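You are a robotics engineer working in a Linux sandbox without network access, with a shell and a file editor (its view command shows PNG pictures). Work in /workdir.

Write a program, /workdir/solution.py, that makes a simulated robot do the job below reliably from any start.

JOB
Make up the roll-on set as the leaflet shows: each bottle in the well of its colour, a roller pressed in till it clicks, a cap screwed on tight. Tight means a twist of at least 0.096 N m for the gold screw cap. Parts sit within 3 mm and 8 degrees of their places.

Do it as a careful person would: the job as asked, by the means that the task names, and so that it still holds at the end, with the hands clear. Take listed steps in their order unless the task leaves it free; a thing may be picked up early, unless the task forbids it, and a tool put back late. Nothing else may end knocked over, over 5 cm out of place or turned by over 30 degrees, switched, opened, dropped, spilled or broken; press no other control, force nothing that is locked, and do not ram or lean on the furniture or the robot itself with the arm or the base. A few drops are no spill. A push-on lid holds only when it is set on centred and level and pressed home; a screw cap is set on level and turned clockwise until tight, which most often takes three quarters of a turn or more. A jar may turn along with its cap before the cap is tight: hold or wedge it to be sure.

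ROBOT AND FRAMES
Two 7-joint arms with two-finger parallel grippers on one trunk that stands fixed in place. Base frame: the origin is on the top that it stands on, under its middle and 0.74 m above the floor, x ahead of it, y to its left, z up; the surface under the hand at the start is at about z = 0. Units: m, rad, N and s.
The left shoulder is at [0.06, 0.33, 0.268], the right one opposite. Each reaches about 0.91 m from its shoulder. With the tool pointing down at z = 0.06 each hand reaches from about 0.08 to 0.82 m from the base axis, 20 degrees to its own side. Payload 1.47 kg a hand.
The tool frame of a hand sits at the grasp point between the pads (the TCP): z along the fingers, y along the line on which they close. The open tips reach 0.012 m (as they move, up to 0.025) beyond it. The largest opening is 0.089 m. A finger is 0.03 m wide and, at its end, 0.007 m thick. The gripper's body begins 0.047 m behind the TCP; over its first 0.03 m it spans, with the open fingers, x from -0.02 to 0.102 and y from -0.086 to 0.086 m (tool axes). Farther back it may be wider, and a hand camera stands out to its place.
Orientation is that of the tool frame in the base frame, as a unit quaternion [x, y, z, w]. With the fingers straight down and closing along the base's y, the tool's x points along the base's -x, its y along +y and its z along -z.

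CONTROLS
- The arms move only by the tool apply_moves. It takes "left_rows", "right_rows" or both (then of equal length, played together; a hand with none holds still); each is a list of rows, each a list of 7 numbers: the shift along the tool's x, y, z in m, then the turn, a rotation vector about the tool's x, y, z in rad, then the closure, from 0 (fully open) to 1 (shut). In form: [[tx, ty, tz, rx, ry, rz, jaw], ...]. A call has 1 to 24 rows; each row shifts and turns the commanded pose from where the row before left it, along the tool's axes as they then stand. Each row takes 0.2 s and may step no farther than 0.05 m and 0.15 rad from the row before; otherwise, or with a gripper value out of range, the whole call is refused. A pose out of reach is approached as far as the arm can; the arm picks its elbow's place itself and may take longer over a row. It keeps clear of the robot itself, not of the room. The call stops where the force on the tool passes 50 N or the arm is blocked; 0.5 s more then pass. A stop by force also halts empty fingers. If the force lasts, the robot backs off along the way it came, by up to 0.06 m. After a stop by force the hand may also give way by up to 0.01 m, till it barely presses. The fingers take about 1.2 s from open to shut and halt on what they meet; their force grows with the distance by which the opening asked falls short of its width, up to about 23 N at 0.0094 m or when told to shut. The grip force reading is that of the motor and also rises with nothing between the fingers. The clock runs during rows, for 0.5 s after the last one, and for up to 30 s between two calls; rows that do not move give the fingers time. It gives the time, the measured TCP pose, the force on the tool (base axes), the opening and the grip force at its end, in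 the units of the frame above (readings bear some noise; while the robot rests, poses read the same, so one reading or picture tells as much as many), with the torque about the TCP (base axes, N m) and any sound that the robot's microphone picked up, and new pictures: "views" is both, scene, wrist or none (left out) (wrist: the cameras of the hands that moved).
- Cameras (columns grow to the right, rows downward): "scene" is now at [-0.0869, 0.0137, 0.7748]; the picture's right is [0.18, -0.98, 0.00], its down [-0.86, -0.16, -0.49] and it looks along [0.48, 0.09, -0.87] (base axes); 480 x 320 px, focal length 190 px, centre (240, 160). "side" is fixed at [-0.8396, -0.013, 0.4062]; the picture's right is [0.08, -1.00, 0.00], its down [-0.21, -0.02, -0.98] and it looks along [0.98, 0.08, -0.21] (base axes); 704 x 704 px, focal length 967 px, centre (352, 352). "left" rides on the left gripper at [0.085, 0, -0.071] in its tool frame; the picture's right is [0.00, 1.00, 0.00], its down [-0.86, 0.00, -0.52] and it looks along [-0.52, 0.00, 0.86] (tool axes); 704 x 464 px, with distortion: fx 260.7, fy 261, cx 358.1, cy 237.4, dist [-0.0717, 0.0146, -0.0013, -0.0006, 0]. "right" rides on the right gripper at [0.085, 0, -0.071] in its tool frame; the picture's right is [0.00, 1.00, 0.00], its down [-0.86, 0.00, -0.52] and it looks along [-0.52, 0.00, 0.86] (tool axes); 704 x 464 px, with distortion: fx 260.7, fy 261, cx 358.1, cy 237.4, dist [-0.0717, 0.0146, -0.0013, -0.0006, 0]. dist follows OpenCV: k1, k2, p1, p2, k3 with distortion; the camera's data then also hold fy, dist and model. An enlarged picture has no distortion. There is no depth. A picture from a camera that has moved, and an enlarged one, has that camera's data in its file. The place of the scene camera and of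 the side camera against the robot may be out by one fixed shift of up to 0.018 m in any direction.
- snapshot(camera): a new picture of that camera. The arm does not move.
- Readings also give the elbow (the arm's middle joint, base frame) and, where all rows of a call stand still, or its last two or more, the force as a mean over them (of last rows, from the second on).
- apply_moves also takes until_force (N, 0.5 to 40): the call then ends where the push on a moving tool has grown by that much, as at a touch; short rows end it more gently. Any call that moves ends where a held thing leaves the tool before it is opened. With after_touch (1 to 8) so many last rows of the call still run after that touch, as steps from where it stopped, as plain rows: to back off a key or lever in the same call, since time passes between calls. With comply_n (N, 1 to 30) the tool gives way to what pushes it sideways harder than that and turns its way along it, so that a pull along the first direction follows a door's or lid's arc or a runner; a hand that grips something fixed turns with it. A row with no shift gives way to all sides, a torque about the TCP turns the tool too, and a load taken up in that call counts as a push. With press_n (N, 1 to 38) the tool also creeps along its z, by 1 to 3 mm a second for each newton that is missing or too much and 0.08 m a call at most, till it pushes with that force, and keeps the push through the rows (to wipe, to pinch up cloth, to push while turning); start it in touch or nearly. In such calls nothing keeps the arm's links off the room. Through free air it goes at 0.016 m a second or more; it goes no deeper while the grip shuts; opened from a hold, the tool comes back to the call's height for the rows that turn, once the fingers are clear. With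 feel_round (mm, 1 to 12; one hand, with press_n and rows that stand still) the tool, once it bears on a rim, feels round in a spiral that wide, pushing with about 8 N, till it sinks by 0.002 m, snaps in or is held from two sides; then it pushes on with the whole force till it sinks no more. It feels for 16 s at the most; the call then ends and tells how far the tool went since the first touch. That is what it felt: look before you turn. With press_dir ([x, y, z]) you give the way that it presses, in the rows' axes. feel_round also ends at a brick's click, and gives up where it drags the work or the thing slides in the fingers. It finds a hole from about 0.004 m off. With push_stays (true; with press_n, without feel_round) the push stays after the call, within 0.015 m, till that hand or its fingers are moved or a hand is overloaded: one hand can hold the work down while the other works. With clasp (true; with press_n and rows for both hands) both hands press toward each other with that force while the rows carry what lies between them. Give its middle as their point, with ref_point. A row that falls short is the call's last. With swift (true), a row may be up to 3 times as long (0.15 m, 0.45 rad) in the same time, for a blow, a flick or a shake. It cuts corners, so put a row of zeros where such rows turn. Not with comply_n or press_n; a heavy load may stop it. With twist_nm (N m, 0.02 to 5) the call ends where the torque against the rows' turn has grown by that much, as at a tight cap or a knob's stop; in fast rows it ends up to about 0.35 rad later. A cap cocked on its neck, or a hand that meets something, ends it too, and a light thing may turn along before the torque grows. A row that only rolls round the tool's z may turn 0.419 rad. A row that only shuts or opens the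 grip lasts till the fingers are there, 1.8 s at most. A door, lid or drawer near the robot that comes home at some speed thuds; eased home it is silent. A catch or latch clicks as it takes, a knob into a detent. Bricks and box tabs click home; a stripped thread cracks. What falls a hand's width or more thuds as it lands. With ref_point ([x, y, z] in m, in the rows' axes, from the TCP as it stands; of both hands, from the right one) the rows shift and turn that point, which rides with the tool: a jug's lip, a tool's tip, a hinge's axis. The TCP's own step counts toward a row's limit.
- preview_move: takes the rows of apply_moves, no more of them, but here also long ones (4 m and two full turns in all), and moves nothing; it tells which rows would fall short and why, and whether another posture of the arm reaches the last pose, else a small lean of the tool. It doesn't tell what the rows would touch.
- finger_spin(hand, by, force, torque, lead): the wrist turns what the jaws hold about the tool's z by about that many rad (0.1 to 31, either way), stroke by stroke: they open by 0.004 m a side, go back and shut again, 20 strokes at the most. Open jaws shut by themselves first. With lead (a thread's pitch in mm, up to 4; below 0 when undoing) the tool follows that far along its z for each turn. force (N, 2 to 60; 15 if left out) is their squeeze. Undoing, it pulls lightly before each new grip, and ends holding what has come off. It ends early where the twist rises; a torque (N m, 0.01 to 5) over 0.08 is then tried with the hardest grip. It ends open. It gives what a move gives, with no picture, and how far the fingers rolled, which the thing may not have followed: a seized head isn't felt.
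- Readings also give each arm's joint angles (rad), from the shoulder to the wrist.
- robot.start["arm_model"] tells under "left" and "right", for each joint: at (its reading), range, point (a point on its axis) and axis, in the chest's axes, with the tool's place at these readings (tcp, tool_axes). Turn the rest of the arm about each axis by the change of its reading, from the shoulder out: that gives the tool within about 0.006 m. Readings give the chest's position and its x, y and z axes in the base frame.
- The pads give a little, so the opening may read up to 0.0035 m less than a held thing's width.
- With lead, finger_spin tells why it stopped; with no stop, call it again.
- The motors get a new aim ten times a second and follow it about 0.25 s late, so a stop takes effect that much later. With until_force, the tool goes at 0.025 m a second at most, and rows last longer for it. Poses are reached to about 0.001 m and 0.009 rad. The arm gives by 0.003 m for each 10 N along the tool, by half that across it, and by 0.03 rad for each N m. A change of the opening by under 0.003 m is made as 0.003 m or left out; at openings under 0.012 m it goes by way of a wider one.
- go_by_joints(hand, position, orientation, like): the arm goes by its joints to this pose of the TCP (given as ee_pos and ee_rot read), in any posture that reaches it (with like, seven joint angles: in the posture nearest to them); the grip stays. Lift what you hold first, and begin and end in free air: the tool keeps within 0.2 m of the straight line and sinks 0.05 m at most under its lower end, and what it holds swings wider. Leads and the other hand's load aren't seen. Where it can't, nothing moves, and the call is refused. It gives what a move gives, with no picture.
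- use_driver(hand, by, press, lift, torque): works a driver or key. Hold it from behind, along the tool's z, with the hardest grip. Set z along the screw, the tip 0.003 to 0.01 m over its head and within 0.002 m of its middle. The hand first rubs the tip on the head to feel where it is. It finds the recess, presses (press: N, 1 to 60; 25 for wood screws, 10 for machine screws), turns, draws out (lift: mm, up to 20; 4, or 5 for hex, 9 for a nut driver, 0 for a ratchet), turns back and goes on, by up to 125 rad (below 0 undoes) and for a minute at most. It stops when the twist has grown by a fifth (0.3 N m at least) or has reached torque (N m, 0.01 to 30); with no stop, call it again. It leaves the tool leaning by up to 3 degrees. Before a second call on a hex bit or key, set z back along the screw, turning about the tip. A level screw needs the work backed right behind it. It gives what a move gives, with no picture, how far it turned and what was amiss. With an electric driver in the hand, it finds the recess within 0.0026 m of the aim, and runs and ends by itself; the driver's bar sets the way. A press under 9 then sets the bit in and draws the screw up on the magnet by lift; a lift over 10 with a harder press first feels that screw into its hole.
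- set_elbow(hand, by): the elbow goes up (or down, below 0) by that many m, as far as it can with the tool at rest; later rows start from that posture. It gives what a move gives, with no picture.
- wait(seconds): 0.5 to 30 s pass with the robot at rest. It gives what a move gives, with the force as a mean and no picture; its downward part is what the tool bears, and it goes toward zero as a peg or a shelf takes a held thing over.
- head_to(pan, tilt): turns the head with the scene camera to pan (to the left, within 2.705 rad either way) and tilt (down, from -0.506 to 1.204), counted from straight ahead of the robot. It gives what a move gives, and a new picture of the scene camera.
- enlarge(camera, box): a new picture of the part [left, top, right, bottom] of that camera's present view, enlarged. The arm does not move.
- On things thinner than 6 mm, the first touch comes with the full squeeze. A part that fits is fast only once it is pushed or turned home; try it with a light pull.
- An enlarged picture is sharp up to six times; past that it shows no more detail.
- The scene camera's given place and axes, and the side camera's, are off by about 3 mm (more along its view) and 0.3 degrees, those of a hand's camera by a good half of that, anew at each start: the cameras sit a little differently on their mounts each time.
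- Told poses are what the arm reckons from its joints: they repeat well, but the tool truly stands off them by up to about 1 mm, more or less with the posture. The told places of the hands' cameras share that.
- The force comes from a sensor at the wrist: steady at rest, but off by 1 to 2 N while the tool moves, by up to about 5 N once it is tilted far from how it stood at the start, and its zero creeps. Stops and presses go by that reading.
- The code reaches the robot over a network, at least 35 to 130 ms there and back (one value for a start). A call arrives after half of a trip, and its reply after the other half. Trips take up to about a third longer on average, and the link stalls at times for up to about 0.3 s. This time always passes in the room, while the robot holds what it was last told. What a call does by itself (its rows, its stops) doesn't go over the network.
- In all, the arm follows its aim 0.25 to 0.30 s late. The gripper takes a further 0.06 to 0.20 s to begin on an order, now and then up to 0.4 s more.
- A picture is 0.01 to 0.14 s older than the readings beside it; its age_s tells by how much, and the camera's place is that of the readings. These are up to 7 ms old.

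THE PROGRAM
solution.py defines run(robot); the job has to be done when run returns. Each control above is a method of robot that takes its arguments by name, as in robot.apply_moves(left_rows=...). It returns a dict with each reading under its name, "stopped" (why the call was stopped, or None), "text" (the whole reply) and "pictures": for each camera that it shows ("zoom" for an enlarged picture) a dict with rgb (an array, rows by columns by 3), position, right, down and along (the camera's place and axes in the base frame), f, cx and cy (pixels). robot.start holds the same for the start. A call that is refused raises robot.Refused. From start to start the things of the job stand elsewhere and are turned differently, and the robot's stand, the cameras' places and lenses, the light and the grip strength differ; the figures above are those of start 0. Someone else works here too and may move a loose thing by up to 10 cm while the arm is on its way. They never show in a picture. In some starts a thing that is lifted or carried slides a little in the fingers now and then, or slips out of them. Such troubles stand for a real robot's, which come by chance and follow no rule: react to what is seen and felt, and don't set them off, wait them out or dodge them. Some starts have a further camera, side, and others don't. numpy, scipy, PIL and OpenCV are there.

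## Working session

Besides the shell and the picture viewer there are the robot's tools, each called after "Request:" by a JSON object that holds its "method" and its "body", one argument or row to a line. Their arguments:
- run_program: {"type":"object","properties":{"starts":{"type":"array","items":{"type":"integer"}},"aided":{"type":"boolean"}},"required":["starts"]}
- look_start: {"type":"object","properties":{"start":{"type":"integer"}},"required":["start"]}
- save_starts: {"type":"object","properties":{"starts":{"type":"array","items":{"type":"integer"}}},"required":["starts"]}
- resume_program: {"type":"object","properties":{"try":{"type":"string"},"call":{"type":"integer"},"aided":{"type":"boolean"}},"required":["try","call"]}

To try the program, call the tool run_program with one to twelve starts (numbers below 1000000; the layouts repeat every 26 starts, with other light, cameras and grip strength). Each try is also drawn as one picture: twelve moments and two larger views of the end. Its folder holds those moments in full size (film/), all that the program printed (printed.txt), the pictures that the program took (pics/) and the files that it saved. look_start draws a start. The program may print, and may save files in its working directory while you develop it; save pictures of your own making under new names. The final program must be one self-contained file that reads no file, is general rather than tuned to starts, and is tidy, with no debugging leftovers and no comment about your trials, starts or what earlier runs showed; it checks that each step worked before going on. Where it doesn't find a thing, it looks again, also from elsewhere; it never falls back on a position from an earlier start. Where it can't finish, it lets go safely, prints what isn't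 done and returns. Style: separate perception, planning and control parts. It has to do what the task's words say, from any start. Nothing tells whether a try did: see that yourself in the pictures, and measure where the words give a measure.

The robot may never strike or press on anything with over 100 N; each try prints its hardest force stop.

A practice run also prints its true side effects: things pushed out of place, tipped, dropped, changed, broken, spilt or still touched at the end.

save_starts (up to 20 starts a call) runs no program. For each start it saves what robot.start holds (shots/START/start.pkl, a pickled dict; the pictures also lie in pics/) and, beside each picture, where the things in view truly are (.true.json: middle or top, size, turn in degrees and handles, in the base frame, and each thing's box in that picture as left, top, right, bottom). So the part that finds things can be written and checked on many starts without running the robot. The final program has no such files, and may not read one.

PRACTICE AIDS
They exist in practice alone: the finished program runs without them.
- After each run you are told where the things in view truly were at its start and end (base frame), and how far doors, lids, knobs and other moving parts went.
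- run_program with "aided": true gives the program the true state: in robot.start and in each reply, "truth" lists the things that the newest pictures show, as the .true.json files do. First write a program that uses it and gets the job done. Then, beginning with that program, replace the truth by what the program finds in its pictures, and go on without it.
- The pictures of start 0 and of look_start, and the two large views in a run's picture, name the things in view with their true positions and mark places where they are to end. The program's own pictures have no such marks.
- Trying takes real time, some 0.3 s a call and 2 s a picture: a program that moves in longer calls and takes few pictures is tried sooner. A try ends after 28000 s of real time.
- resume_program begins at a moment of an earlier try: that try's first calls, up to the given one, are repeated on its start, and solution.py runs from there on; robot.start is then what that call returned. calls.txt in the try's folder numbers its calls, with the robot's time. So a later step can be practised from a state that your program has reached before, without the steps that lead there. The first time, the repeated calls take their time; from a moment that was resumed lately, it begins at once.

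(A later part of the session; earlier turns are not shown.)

Request:
{"method": "run_program", "body": {
  "starts": [2,3,4,5,6,7,8,9,10,11,12,13],
  "aided": true
}}

```text
start 2: the program ran to its end; ended at 19 s after 36 calls; force stops 0; side effects: none; picture: runs/010_start2/film.png
truly, at the start (base frame, m): purple roll-on bottle middle [0.373, 0.076, 0.042], turned 48.0 degrees; blue roll-on bottle middle [0.562, 0.387, 0.042], turned 25.0 degrees; green roll-on bottle middle [0.113, 0.078, 0.014], turned -73.0 degrees; red roll-on bottle middle [0.409, 0.103, 0.042], turned 43.0 degrees; roller ball insert middle [0.483, 0.115, 0.009], turned 114.0 degrees; roller ball insert middle [0.53, 0.349, 0.017], turned 108.0 degrees; roller ball insert middle [0.324, -0.012, 0.008], turned 68.0 degrees; roller ball insert middle [0.162, -0.142, 0.018], turned -176.0 degrees; gold screw cap middle [0.351, 0.323, 0.013], turned 12.0 degrees; gold screw cap middle [0.291, 0.292, 0.013], turned -30.0 degrees; gold screw cap middle [0.015, -0.156, 0.013], turned 35.0 degrees; gold screw cap middle [0.284, -0.155, 0.013], turned -39.0 degrees; roll-on set leaflet middle [0.494, -0.081, 0.133], turned -132.0 degrees; marble oil stand middle [0.339, 0.134, 0.024], turned -135.0 degrees; roll-on board middle [0.339, 0.134, 0.011], turned -135.0 degrees
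truly, at the end (base frame, m): purple roll-on bottle middle [0.373, 0.076, 0.042], turned 48.0 degrees; blue roll-on bottle middle [0.562, 0.387, 0.042], turned 25.0 degrees; green roll-on bottle middle [0.113, 0.078, 0.014], turned -73.0 degrees; red roll-on bottle middle [0.409, 0.103, 0.042], turned 43.0 degrees; roller ball insert middle [0.483, 0.115, 0.009], turned 114.0 degrees; roller ball insert middle [0.53, 0.349, 0.017], turned 108.0 degrees; roller ball insert middle [0.324, -0.012, 0.008], turned 68.0 degrees; roller ball insert middle [0.162, -0.142, 0.018], turned -176.0 degrees; gold screw cap middle [0.351, 0.323, 0.013], turned 12.0 degrees; gold screw cap middle [0.291, 0.292, 0.013], turned -30.0 degrees; gold screw cap middle [0.015, -0.156, 0.013], turned 35.0 degrees; gold screw cap middle [0.284, -0.155, 0.013], turned -39.0 degrees; roll-on set leaflet middle [0.494, -0.081, 0.133], turned -132.0 degrees; marble oil stand middle [0.339, 0.134, 0.024], turned -135.0 degrees; roll-on board middle [0.339, 0.134, 0.011], turned -135.0 degrees

start 3: the program ran to its end; ended at 16 s after 35 calls; force stops 0; side effects: none; picture: runs/010_start3/film.png
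truly, at the start (base frame, m): purple roll-on bottle middle [0.392, 0.009, 0.014], turned 178.0 degrees; blue roll-on bottle middle [0.691, 0.362, 0.014], turned 29.0 degrees; green roll-on bottle middle [0.159, -0.08, 0.042], turned -18.0 degrees; red roll-on bottle middle [0.26, -0.045, 0.042], turned 48.0 degrees; roller ball insert middle [0.445, 0.099, 0.009], turned -105.0 degrees; roller ball insert middle [0.512, 0.32, 0.017], turned -58.0 degrees; roller ball insert middle [0.219, -0.001, 0.017], turned -15.0 degrees; roller ball insert middle [0.152, -0.182, 0.008], turned 44.0 degrees; gold screw cap middle [0.544, 0.347, 0.022], turned -126.0 degrees; gold screw cap middle [0.407, 0.305, 0.022], turned 135.0 degrees; gold screw cap middle [0.076, -0.061, 0.022], turned 14.0 degrees; gold screw cap middle [0.107, 0.085, 0.013], turned -33.0 degrees; roll-on set leaflet middle [0.508, -0.065, 0.133], turned -129.0 degrees; marble oil stand middle [0.339, 0.134, 0.024], turned -135.0 degrees; roll-on board middle [0.339, 0.134, 0.011], turned -135.0 degrees
truly, at the end (base frame, m): purple roll-on bottle middle [0.392, 0.009, 0.014], turned 178.0 degrees; blue roll-on bottle middle [0.691, 0.362, 0.014], turned 29.0 degrees; green roll-on bottle middle [0.159, -0.08, 0.042], turned -18.0 degrees; red roll-on bottle middle [0.26, -0.045, 0.042], turned 48.0 degrees; roller ball insert middle [0.445, 0.099, 0.009], turned -105.0 degrees; roller ball insert middle [0.512, 0.32, 0.017], turned -58.0 degrees; roller ball insert middle [0.219, -0.001, 0.017], turned -15.0 degrees; roller ball insert middle [0.152, -0.182, 0.008], turned 44.0 degrees; gold screw cap middle [0.544, 0.347, 0.022], turned -126.0 degrees; gold screw cap middle [0.407, 0.305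, 0.022], turned 135.0 degrees; gold screw cap middle [0.076, -0.061, 0.022], turned 14.0 degrees; gold screw cap middle [0.107, 0.085, 0.013], turned -33.0 degrees; marble oil stand middle [0.339, 0.134, 0.024], turned -135.0 degrees; roll-on set leaflet middle [0.508, -0.065, 0.133], turned -129.0 degrees; roll-on board middle [0.339, 0.134, 0.011], turned -135.0 degrees

start 4: the program ran to its end; ended at 14 s after 36 calls; force stops 0; side effects: none; picture: runs/010_start4/film.png
truly, at the start (base frame, m): purple roll-on bottle middle [0.505, 0.158, 0.033], turned -158.0 degrees; blue roll-on bottle middle [0.646, 0.266, 0.014], turned -17.0 degrees; green roll-on bottle middle [0.177, -0.099, 0.042], turned -77.0 degrees; red roll-on bottle middle [0.221, -0.049, 0.042], turned 114.0 degrees; roller ball insert middle [0.48, 0.262, 0.018], turned -108.0 degrees; roller ball insert middle [0.269, 0.196, 0.012], turned 130.0 degrees; roller ball insert middle [0.391, 0.047, 0.008], turned -32.0 degrees; roller ball insert middle [0.093, -0.169, 0.009], turned -39.0 degrees; gold screw cap middle [0.573, 0.504, 0.013], turned -107.0 degrees; gold screw cap middle [0.387, 0.406, 0.013], turned 157.0 degrees; gold screw cap middle [0.091, -0.044, 0.022], turned -50.0 degrees; gold screw cap middle [0.169, 0.14, 0.013], turned 9.0 degrees; roll-on set leaflet middle [0.478, -0.081, 0.133], turned -140.0 degrees; marble oil stand middle [0.339, 0.134, 0.024], turned -135.0 degrees; roll-on board middle [0.339, 0.134, 0.011], turned -135.0 degrees
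truly, at the end (base frame, m): purple roll-on bottle middle [0.505, 0.158, 0.033], turned -158.0 degrees; blue roll-on bottle middle [0.646, 0.266, 0.014], turned -17.0 degrees; green roll-on bottle middle [0.177, -0.099, 0.042], turned -77.0 degrees; red roll-on bottle middle [0.221, -0.049, 0.042], turned 114.0 degrees; roller ball insert middle [0.48, 0.262, 0.018], turned -108.0 degrees; roller ball insert middle [0.269, 0.196, 0.012], turned 130.0 degrees; roller ball insert middle [0.391, 0.047, 0.008], turned -32.0 degrees; roller ball insert middle [0.093, -0.169, 0.009], turned -39.0 degrees; gold screw cap middle [0.573, 0.504, 0.013], turned -107.0 degrees; gold screw cap middle [0.387, 0.406, 0.013], turned 157.0 degrees; gold screw cap middle [0.091, -0.044, 0.022], turned -50.0 degrees; gold screw cap middle [0.169, 0.14, 0.013], turned 9.0 degrees; roll-on set leaflet middle [0.478, -0.081, 0.133], turned -140.0 degrees; marble oil stand middle [0.339, 0.134, 0.024], turned -135.0 degrees; roll-on board middle [0.339, 0.134, 0.011], turned -135.0 degrees

start 5: the program ran to its end; ended at 17 s after 34 calls; force stops 0; side effects: none; picture: runs/010_start5/film.png
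truly, at the start (base frame, m): purple roll-on bottle middle [0.482, 0.036, 0.014], turned 17.0 degrees; blue roll-on bottle middle [0.547, 0.29, 0.042], turned -166.0 degrees; green roll-on bottle middle [0.112, 0.014, 0.014], turned -157.0 degrees; red roll-on bottle middle [0.337, -0.128, 0.014], turned -101.0 degrees; roller ball insert middle [0.475, 0.205, 0.018], turned 79.0 degrees; roller ball insert middle [0.512, 0.377, 0.008], turned 167.0 degrees; roller ball insert middle [0.33, -0.068, 0.009], turned -85.0 degrees; roller ball insert middle [0.109, -0.107, 0.018], turned -42.0 degrees; gold screw cap middle [0.459, 0.326, 0.016], turned 136.0 degrees; gold screw cap middle [0.618, 0.245, 0.022], turned 74.0 degrees; gold screw cap middle [0.116, -0.196, 0.022], turned -20.0 degrees; gold screw cap middle [0.132, 0.091, 0.013], turned 172.0 degrees; roll-on set leaflet middle [0.513, -0.133, 0.133], turned -128.0 degrees; marble oil stand middle [0.339, 0.064, 0.024], turned -135.0 degrees; roll-on board middle [0.339, 0.064, 0.011], turned -135.0 degrees
truly, at the end (base frame, m): purple roll-on bottle middle [0.482, 0.036, 0.014], turned 17.0 degrees; blue roll-on bottle middle [0.547, 0.29, 0.042], turned -166.0 degrees; green roll-on bottle middle [0.112, 0.014, 0.014], turned -157.0 degrees; red roll-on bottle middle [0.337, -0.128, 0.014], turned -101.0 degrees; roller ball insert middle [0.475, 0.205, 0.018], turned 79.0 degrees; roller ball insert middle [0.512, 0.377, 0.008], turned 167.0 degrees; roller ball insert middle [0.33, -0.068, 0.009], turned -85.0 degrees; roller ball insert middle [0.109, -0.107, 0.018], turned -42.0 degrees; gold screw cap middle [0.459, 0.326, 0.016], turned 136.0 degrees; gold screw cap middle [0.618, 0.245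, 0.022], turned 74.0 degrees; gold screw cap middle [0.116, -0.196, 0.022], turned -20.0 degrees; gold screw cap middle [0.132, 0.091, 0.013], turned 172.0 degrees; marble oil stand middle [0.339, 0.064, 0.024], turned -135.0 degrees; roll-on set leaflet middle [0.513, -0.133, 0.133], turned -128.0 degrees; roll-on board middle [0.339, 0.064, 0.011], turned -135.0 degrees

start 6: the program ran to its end; ended at 16 s after 37 calls; force stops 0; side effects: none; picture: runs/010_start6/film.png
truly, at the start (base frame, m): purple roll-on bottle middle [0.557, 0.177, 0.014], turned -104.0 degrees; blue roll-on bottle middle [0.617, 0.215, 0.014], turned -145.0 degrees; green roll-on bottle middle [0.148, -0.059, 0.042], turned -74.0 degrees; red roll-on bottle middle [0.416, 0.035, 0.014], turned 60.0 degrees; roller ball insert middle [0.445, 0.297, 0.024], turned -135.0 degrees; roller ball insert middle [0.611, 0.345, 0.018], turned -41.0 degrees; roller ball insert middle [0.213, 0.021, 0.018], turned 161.0 degrees; roller ball insert middle [0.083, -0.184, 0.009], turned 48.0 degrees; gold screw cap middle [0.513, 0.291, 0.022], turned 41.0 degrees; gold screw cap middle [0.556, 0.311, 0.022], turned 95.0 degrees; gold screw cap middle [0.085, -0.071, 0.025], turned -135.0 degrees; gold screw cap middle [0.134, -0.12, 0.025], turned -135.0 degrees; roll-on set leaflet middle [0.517, -0.047, 0.133], turned -135.0 degrees; marble oil stand middle [0.339, 0.134, 0.024], turned -135.0 degrees; roll-on board middle [0.339, 0.134, 0.011], turned -135.0 degrees
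truly, at the end (base frame, m): purple roll-on bottle middle [0.557, 0.177, 0.014], turned -104.0 degrees; blue roll-on bottle middle [0.617, 0.215, 0.014], turned -145.0 degrees; green roll-on bottle middle [0.148, -0.059, 0.042], turned -74.0 degrees; red roll-on bottle middle [0.416, 0.035, 0.014], turned 60.0 degrees; roller ball insert middle [0.445, 0.297, 0.024], turned -135.0 degrees; roller ball insert middle [0.611, 0.345, 0.018], turned -41.0 degrees; roller ball insert middle [0.213, 0.021, 0.018], turned 161.0 degrees; roller ball insert middle [0.083, -0.184, 0.009], turned 48.0 degrees; gold screw cap middle [0.513, 0.291, 0.022], turned 41.0 degrees; gold screw cap middle [0.556, 0.311, 0.022], turned 95.0 degrees; gold screw cap middle [0.085, -0.071, 0.025], turned -135.0 degrees; gold screw cap middle [0.134, -0.12, 0.025], turned -135.0 degrees; marble oil stand middle [0.339, 0.134, 0.024], turned -135.0 degrees; roll-on set leaflet middle [0.517, -0.047, 0.133], turned -135.0 degrees; roll-on board middle [0.339, 0.134, 0.011], turned -135.0 degrees

start 7: the program ran to its end; ended at 14 s after 34 calls; force stops 0; side effects: none; picture: runs/010_start7/film.png
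truly, at the start (base frame, m): purple roll-on bottle middle [0.451, 0.076, 0.014], turned -84.0 degrees; blue roll-on bottle middle [0.435, 0.399, 0.014], turned 30.0 degrees; green roll-on bottle middle [0.079, 0.067, 0.014], turned -97.0 degrees; red roll-on bottle middle [0.263, -0.045, 0.042], turned -162.0 degrees; roller ball insert middle [0.353, 0.009, 0.008], turned -111.0 degrees; roller ball insert middle [0.498, 0.431, 0.008], turned 165.0 degrees; roller ball insert middle [0.459, 0.17, 0.018], turned 154.0 degrees; roller ball insert middle [0.161, -0.059, 0.018], turned -132.0 degrees; gold screw cap middle [0.597, 0.458, 0.013], turned -9.0 degrees; gold screw cap middle [0.541, 0.356, 0.022], turned 77.0 degrees; gold screw cap middle [0.118, -0.075, 0.022], turned -177.0 degrees; gold screw cap middle [0.14, -0.132, 0.022], turned 48.0 degrees; roll-on set leaflet middle [0.53, -0.035, 0.133], turned -132.0 degrees; marble oil stand middle [0.339, 0.134, 0.024], turned -135.0 degrees; roll-on board middle [0.339, 0.134, 0.011], turned -135.0 degrees
truly, at the end (base frame, m): purple roll-on bottle middle [0.451, 0.076, 0.014], turned -84.0 degrees; blue roll-on bottle middle [0.435, 0.399, 0.014], turned 30.0 degrees; green roll-on bottle middle [0.079, 0.067, 0.014], turned -97.0 degrees; red roll-on bottle middle [0.263, -0.045, 0.042], turned -162.0 degrees; roller ball insert middle [0.353, 0.009, 0.008], turned -111.0 degrees; roller ball insert middle [0.498, 0.431, 0.008], turned 165.0 degrees; roller ball insert middle [0.459, 0.17, 0.018], turned 154.0 degrees; roller ball insert middle [0.161, -0.059, 0.018], turned -132.0 degrees; gold screw cap middle [0.597, 0.458, 0.013], turned -9.0 degrees; gold screw cap middle [0.541, 0.356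, 0.022], turned 77.0 degrees; gold screw cap middle [0.118, -0.075, 0.022], turned -177.0 degrees; gold screw cap middle [0.14, -0.132, 0.022], turned 48.0 degrees; marble oil stand middle [0.339, 0.134, 0.024], turned -135.0 degrees; roll-on set leaflet middle [0.53, -0.035, 0.133], turned -132.0 degrees; roll-on board middle [0.339, 0.134, 0.011], turned -135.0 degrees

start 8: the program ran to its end; ended at 14 s after 36 calls; force stops 0; side effects: none; picture: runs/010_start8/film.png
truly, at the start (base frame, m): purple roll-on bottle middle [0.48, 0.182, 0.042], turned -27.0 degrees; blue roll-on bottle middle [0.591, 0.136, 0.014], turned 30.0 degrees; green roll-on bottle middle [0.181, 0.076, 0.014], turned -55.0 degrees; red roll-on bottle middle [0.418, -0.035, 0.014], turned -63.0 degrees; roller ball insert middle [0.373, -0.063, 0.008], turned 87.0 degrees; roller ball insert middle [0.561, 0.247, 0.017], turned -102.0 degrees; roller ball insert middle [0.274, -0.128, 0.008], turned -57.0 degrees; roller ball insert middle [0.231, 0.11, 0.008], turned 143.0 degrees; gold screw cap middle [0.692, 0.358, 0.013], turned 33.0 degrees; gold screw cap middle [0.517, 0.298, 0.022], turned 100.0 degrees; gold screw cap middle [0.164, 0.014, 0.018], turned 128.0 degrees; gold screw cap middle [0.197, -0.146, 0.022], turned -33.0 degrees; roll-on set leaflet middle [0.56, -0.077, 0.133], turned -135.0 degrees; marble oil stand middle [0.339, 0.064, 0.024], turned -135.0 degrees; roll-on board middle [0.339, 0.064, 0.011], turned -135.0 degrees
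truly, at the end (base frame, m): purple roll-on bottle middle [0.48, 0.182, 0.042], turned -27.0 degrees; blue roll-on bottle middle [0.591, 0.136, 0.014], turned 30.0 degrees; green roll-on bottle middle [0.181, 0.076, 0.014], turned -55.0 degrees; red roll-on bottle middle [0.418, -0.035, 0.014], turned -63.0 degrees; roller ball insert middle [0.373, -0.063, 0.008], turned 87.0 degrees; roller ball insert middle [0.561, 0.247, 0.017], turned -102.0 degrees; roller ball insert middle [0.274, -0.128, 0.008], turned -57.0 degrees; roller ball insert middle [0.231, 0.11, 0.008], turned 143.0 degrees; gold screw cap middle [0.692, 0.358, 0.013], turned 33.0 degrees; gold screw cap middle [0.517, 0.298, 0.022], turned 100.0 degrees; gold screw cap middle [0.164, 0.014, 0.018], turned 128.0 degrees; gold screw cap middle [0.197, -0.146, 0.022], turned -33.0 degrees; roll-on set leaflet middle [0.56, -0.077, 0.133], turned -135.0 degrees; marble oil stand middle [0.339, 0.064, 0.024], turned -135.0 degrees; roll-on board middle [0.339, 0.064, 0.011], turned -135.0 degrees

start 9: the program ran to its end; ended at 16 s after 37 calls; force stops 0; side effects: none; picture: runs/010_start9/film.png
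truly, at the start (base frame, m): purple roll-on bottle middle [0.575, 0.176, 0.014], turned 59.0 degrees; blue roll-on bottle middle [0.633, 0.255, 0.014], turned -133.0 degrees; green roll-on bottle middle [0.09, -0.207, 0.014], turned 116.0 degrees; red roll-on bottle middle [0.392, 0.083, 0.042], turned -39.0 degrees; roller ball insert middle [0.459, 0.25, 0.017], turned -64.0 degrees; roller ball insert middle [0.542, 0.4, 0.018], turned -136.0 degrees; roller ball insert middle [0.225, 0.016, 0.017], turned -14.0 degrees; roller ball insert middle [0.201, 0.094, 0.018], turned -77.0 degrees; gold screw cap middle [0.592, 0.238, 0.013], turned 26.0 degrees; gold screw cap middle [0.57, 0.36, 0.022], turned -14.0 degrees; gold screw cap middle [0.163, -0.05, 0.022], turned 139.0 degrees; gold screw cap middle [0.1, -0.029, 0.022], turned -44.0 degrees; roll-on set leaflet middle [0.525, -0.048, 0.133], turned -137.0 degrees; marble oil stand middle [0.339, 0.134, 0.024], turned -135.0 degrees; roll-on board middle [0.339, 0.134, 0.011], turned -135.0 degrees
truly, at the end (base frame, m): purple roll-on bottle middle [0.575, 0.176, 0.014], turned 59.0 degrees; blue roll-on bottle middle [0.633, 0.255, 0.014], turned -133.0 degrees; green roll-on bottle middle [0.09, -0.207, 0.014], turned 116.0 degrees; red roll-on bottle middle [0.392, 0.083, 0.042], turned -39.0 degrees; roller ball insert middle [0.459, 0.25, 0.017], turned -64.0 degrees; roller ball insert middle [0.542, 0.4, 0.018], turned -136.0 degrees; roller ball insert middle [0.225, 0.016, 0.017], turned -14.0 degrees; roller ball insert middle [0.201, 0.094, 0.018], turned -77.0 degrees; gold screw cap middle [0.592, 0.238, 0.013], turned 26.0 degrees; gold screw cap middle [0.57, 0.36, 0.022], turned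 -14.0 degrees; gold screw cap middle [0.163, -0.05, 0.022], turned 139.0 degrees; gold screw cap middle [0.1, -0.029, 0.022], turned -44.0 degrees; marble oil stand middle [0.339, 0.134, 0.024], turned -135.0 degrees; roll-on set leaflet middle [0.525, -0.048, 0.133], turned -137.0 degrees; roll-on board middle [0.339, 0.134, 0.011], turned -135.0 degrees

start 10: the program ran to its end; ended at 18 s after 37 calls; force stops 0; side effects: none; picture: runs/010_start10/film.png
truly, at the start (base frame, m): purple roll-on bottle middle [0.465, 0.247, 0.042], turned 112.0 degrees; blue roll-on bottle middle [0.529, 0.317, 0.042], turned 165.0 degrees; green roll-on bottle middle [0.236, 0.22, 0.014], turned 32.0 degrees; red roll-on bottle middle [0.294, -0.068, 0.014], turned 8.0 degrees; roller ball insert middle [0.512, 0.176, 0.008], turned 103.0 degrees; roller ball insert middle [0.425, 0.343, 0.008], turned 81.0 degrees; roller ball insert middle [0.351, 0.023, 0.008], turned -107.0 degrees; roller ball insert middle [0.202, -0.133, 0.009], turned -122.0 degrees; gold screw cap middle [0.692, 0.386, 0.013], turned -164.0 degrees; gold screw cap middle [0.542, 0.408, 0.022], turned -156.0 degrees; gold screw cap middle [0.115, -0.168, 0.018], turned 174.0 degrees; gold screw cap middle [0.104, -0.065, 0.022], turned 8.0 degrees; roll-on set leaflet middle [0.475, -0.068, 0.133], turned -136.0 degrees; marble oil stand middle [0.339, 0.134, 0.024], turned -135.0 degrees; roll-on board middle [0.339, 0.134, 0.011], turned -135.0 degrees
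truly, at the end (base frame, m): purple roll-on bottle middle [0.465, 0.247, 0.042], turned 112.0 degrees; blue roll-on bottle middle [0.529, 0.317, 0.042], turned 165.0 degrees; green roll-on bottle middle [0.236, 0.22, 0.014], turned 32.0 degrees; red roll-on bottle middle [0.294, -0.068, 0.014], turned 8.0 degrees; roller ball insert middle [0.512, 0.176, 0.008], turned 103.0 degrees; roller ball insert middle [0.425, 0.343, 0.008], turned 81.0 degrees; roller ball insert middle [0.351, 0.023, 0.008], turned -107.0 degrees; roller ball insert middle [0.202, -0.133, 0.009], turned -122.0 degrees; gold screw cap middle [0.692, 0.386, 0.013], turned -164.0 degrees; gold screw cap middle [0.542, 0.408, 0.022], turned -156.0 degrees; gold screw cap middle [0.115, -0.168, 0.018], turned 174.0 degrees; gold screw cap middle [0.104, -0.065, 0.022], turned 8.0 degrees; roll-on set leaflet middle [0.475, -0.068, 0.133], turned -136.0 degrees; marble oil stand middle [0.339, 0.134, 0.024], turned -135.0 degrees; roll-on board middle [0.339, 0.134, 0.011], turned -135.0 degrees

start 11: the program ran to its end; ended at 15 s after 36 calls; force stops 0; side effects: none; picture: runs/010_start11/film.png
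truly, at the start (base frame, m): purple roll-on bottle middle [0.523, 0.161, 0.033], turned 72.0 degrees; blue roll-on bottle middle [0.19, 0.166, 0.014], turned 76.0 degrees; green roll-on bottle middle [0.19, -0.035, 0.042], turned 128.0 degrees; red roll-on bottle middle [0.325, 0.021, 0.042], turned -19.0 degrees; roller ball insert middle [0.445, 0.297, 0.024], turned -135.0 degrees; roller ball insert middle [0.354, 0.238, 0.017], turned 63.0 degrees; roller ball insert middle [0.42, 0.09, 0.008], turned 166.0 degrees; roller ball insert middle [0.139, -0.104, 0.017], turned 120.0 degrees; gold screw cap middle [0.657, 0.462, 0.013], turned 64.0 degrees; gold screw cap middle [0.57, 0.344, 0.022], turned 82.0 degrees; gold screw cap middle [0.066, -0.118, 0.018], turned -135.0 degrees; gold screw cap middle [0.105, -0.048, 0.022], turned -157.0 degrees; roll-on set leaflet middle [0.51, -0.018, 0.133], turned -132.0 degrees; marble oil stand middle [0.339, 0.134, 0.024], turned -135.0 degrees; roll-on board middle [0.339, 0.134, 0.011], turned -135.0 degrees
truly, at the end (base frame, m): purple roll-on bottle middle [0.523, 0.161, 0.033], turned 72.0 degrees; blue roll-on bottle middle [0.19, 0.166, 0.014], turned 76.0 degrees; green roll-on bottle middle [0.19, -0.035, 0.042], turned 128.0 degrees; red roll-on bottle middle [0.325, 0.021, 0.042], turned -19.0 degrees; roller ball insert middle [0.445, 0.297, 0.024], turned -135.0 degrees; roller ball insert middle [0.354, 0.238, 0.017], turned 63.0 degrees; roller ball insert middle [0.42, 0.09, 0.008], turned 166.0 degrees; roller ball insert middle [0.139, -0.104, 0.017], turned 120.0 degrees; gold screw cap middle [0.657, 0.462, 0.013], turned 64.0 degrees; gold screw cap middle [0.57, 0.344, 0.022], turned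 82.0 degrees; gold screw cap middle [0.066, -0.118, 0.018], turned -135.0 degrees; gold screw cap middle [0.105, -0.048, 0.022], turned -157.0 degrees; roll-on set leaflet middle [0.51, -0.018, 0.133], turned -132.0 degrees; marble oil stand middle [0.339, 0.134, 0.024], turned -135.0 degrees; roll-on board middle [0.339, 0.134, 0.011], turned -135.0 degrees

start 12: the program ran to its end; ended at 17 s after 36 calls; force stops 0; side effects: none; picture: runs/010_start12/film.png
truly, at the start (base frame, m): purple roll-on bottle middle [0.503, 0.053, 0.014], turned -88.0 degrees; blue roll-on bottle middle [0.575, 0.144, 0.014], turned -172.0 degrees; green roll-on bottle middle [0.172, 0.07, 0.014], turned -146.0 degrees; red roll-on bottle middle [0.205, -0.112, 0.042], turned 162.0 degrees; roller ball insert middle [0.481, 0.206, 0.018], turned 25.0 degrees; roller ball insert middle [0.502, 0.327, 0.017], turned -43.0 degrees; roller ball insert middle [0.217, -0.034, 0.018], turned 64.0 degrees; roller ball insert middle [0.272, 0.124, 0.008], turned 170.0 degrees; gold screw cap middle [0.529, 0.285, 0.022], turned 19.0 degrees; gold screw cap middle [0.646, 0.302, 0.016], turned 59.0 degrees; gold screw cap middle [0.159, -0.246, 0.013], turned -35.0 degrees; gold screw cap middle [0.134, -0.02, 0.018], turned -178.0 degrees; roll-on set leaflet middle [0.544, -0.082, 0.133], turned -134.0 degrees; marble oil stand middle [0.339, 0.064, 0.024], turned -135.0 degrees; roll-on board middle [0.339, 0.064, 0.011], turned -135.0 degrees
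truly, at the end (base frame, m): purple roll-on bottle middle [0.503, 0.053, 0.014], turned -88.0 degrees; blue roll-on bottle middle [0.575, 0.144, 0.014], turned -172.0 degrees; green roll-on bottle middle [0.172, 0.07, 0.014], turned -146.0 degrees; red roll-on bottle middle [0.205, -0.112, 0.042], turned 162.0 degrees; roller ball insert middle [0.481, 0.206, 0.018], turned 25.0 degrees; roller ball insert middle [0.502, 0.327, 0.017], turned -43.0 degrees; roller ball insert middle [0.217, -0.034, 0.018], turned 64.0 degrees; roller ball insert middle [0.272, 0.124, 0.008], turned 170.0 degrees; gold screw cap middle [0.529, 0.285, 0.022], turned 19.0 degrees; gold screw cap middle [0.646, 0.302, 0.016], turned 59.0 degrees; gold screw cap middle [0.159, -0.246, 0.013], turned -35.0 degrees; gold screw cap middle [0.134, -0.02, 0.018], turned -178.0 degrees; roll-on set leaflet middle [0.544, -0.082, 0.133], turned -134.0 degrees; marble oil stand middle [0.339, 0.064, 0.024], turned -135.0 degrees; roll-on board middle [0.339, 0.064, 0.011], turned -135.0 degrees

start 13: the program ran to its end; ended at 14 s after 34 calls; force stops 0; side effects: none; picture: runs/010_start13/film.png
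truly, at the start (base frame, m): purple roll-on bottle middle [0.472, 0.259, 0.042], turned 150.0 degrees; blue roll-on bottle middle [0.639, 0.25, 0.014], turned -97.0 degrees; green roll-on bottle middle [0.166, -0.033, 0.042], turned 151.0 degrees; red roll-on bottle middle [0.28, -0.089, 0.028], turned 29.0 degrees; roller ball insert middle [0.546, 0.203, 0.008], turned 70.0 degrees; roller ball insert middle [0.505, 0.301, 0.017], turned 32.0 degrees; roller ball insert middle [0.197, 0.01, 0.017], turned 37.0 degrees; roller ball insert middle [0.202, 0.156, 0.009], turned -64.0 degrees; gold screw cap middle [0.425, 0.341, 0.018], turned 160.0 degrees; gold screw cap middle [0.541, 0.364, 0.022], turned -91.0 degrees; gold screw cap middle [0.099, -0.181, 0.013], turned -121.0 degrees; gold screw cap middle [0.2, -0.089, 0.022], turned -151.0 degrees; roll-on set leaflet middle [0.511, -0.036, 0.133], turned -139.0 degrees; marble oil stand middle [0.339, 0.134, 0.024], turned -135.0 degrees; roll-on board middle [0.339, 0.134, 0.011], turned -135.0 degrees
truly, at the end (base frame, m): purple roll-on bottle middle [0.472, 0.259, 0.042], turned 150.0 degrees; blue roll-on bottle middle [0.639, 0.25, 0.014], turned -97.0 degrees; green roll-on bottle middle [0.166, -0.033, 0.042], turned 151.0 degrees; red roll-on bottle middle [0.28, -0.089, 0.028], turned 29.0 degrees; roller ball insert middle [0.546, 0.203, 0.008], turned 70.0 degrees; roller ball insert middle [0.505, 0.301, 0.017], turned 32.0 degrees; roller ball insert middle [0.197, 0.01, 0.017], turned 37.0 degrees; roller ball insert middle [0.202, 0.156, 0.009], turned -64.0 degrees; gold screw cap middle [0.425, 0.341, 0.018], turned 160.0 degrees; gold screw cap middle [0.541, 0.364, 0.022],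 turned -91.0 degrees; gold screw cap middle [0.099, -0.181, 0.013], turned -121.0 degrees; gold screw cap middle [0.2, -0.089, 0.022], turned -151.0 degrees; marble oil stand middle [0.339, 0.134, 0.024], turned -135.0 degrees; roll-on set leaflet middle [0.511, -0.036, 0.133], turned -139.0 degrees; roll-on board middle [0.339, 0.134, 0.011], turned -135.0 degrees
```

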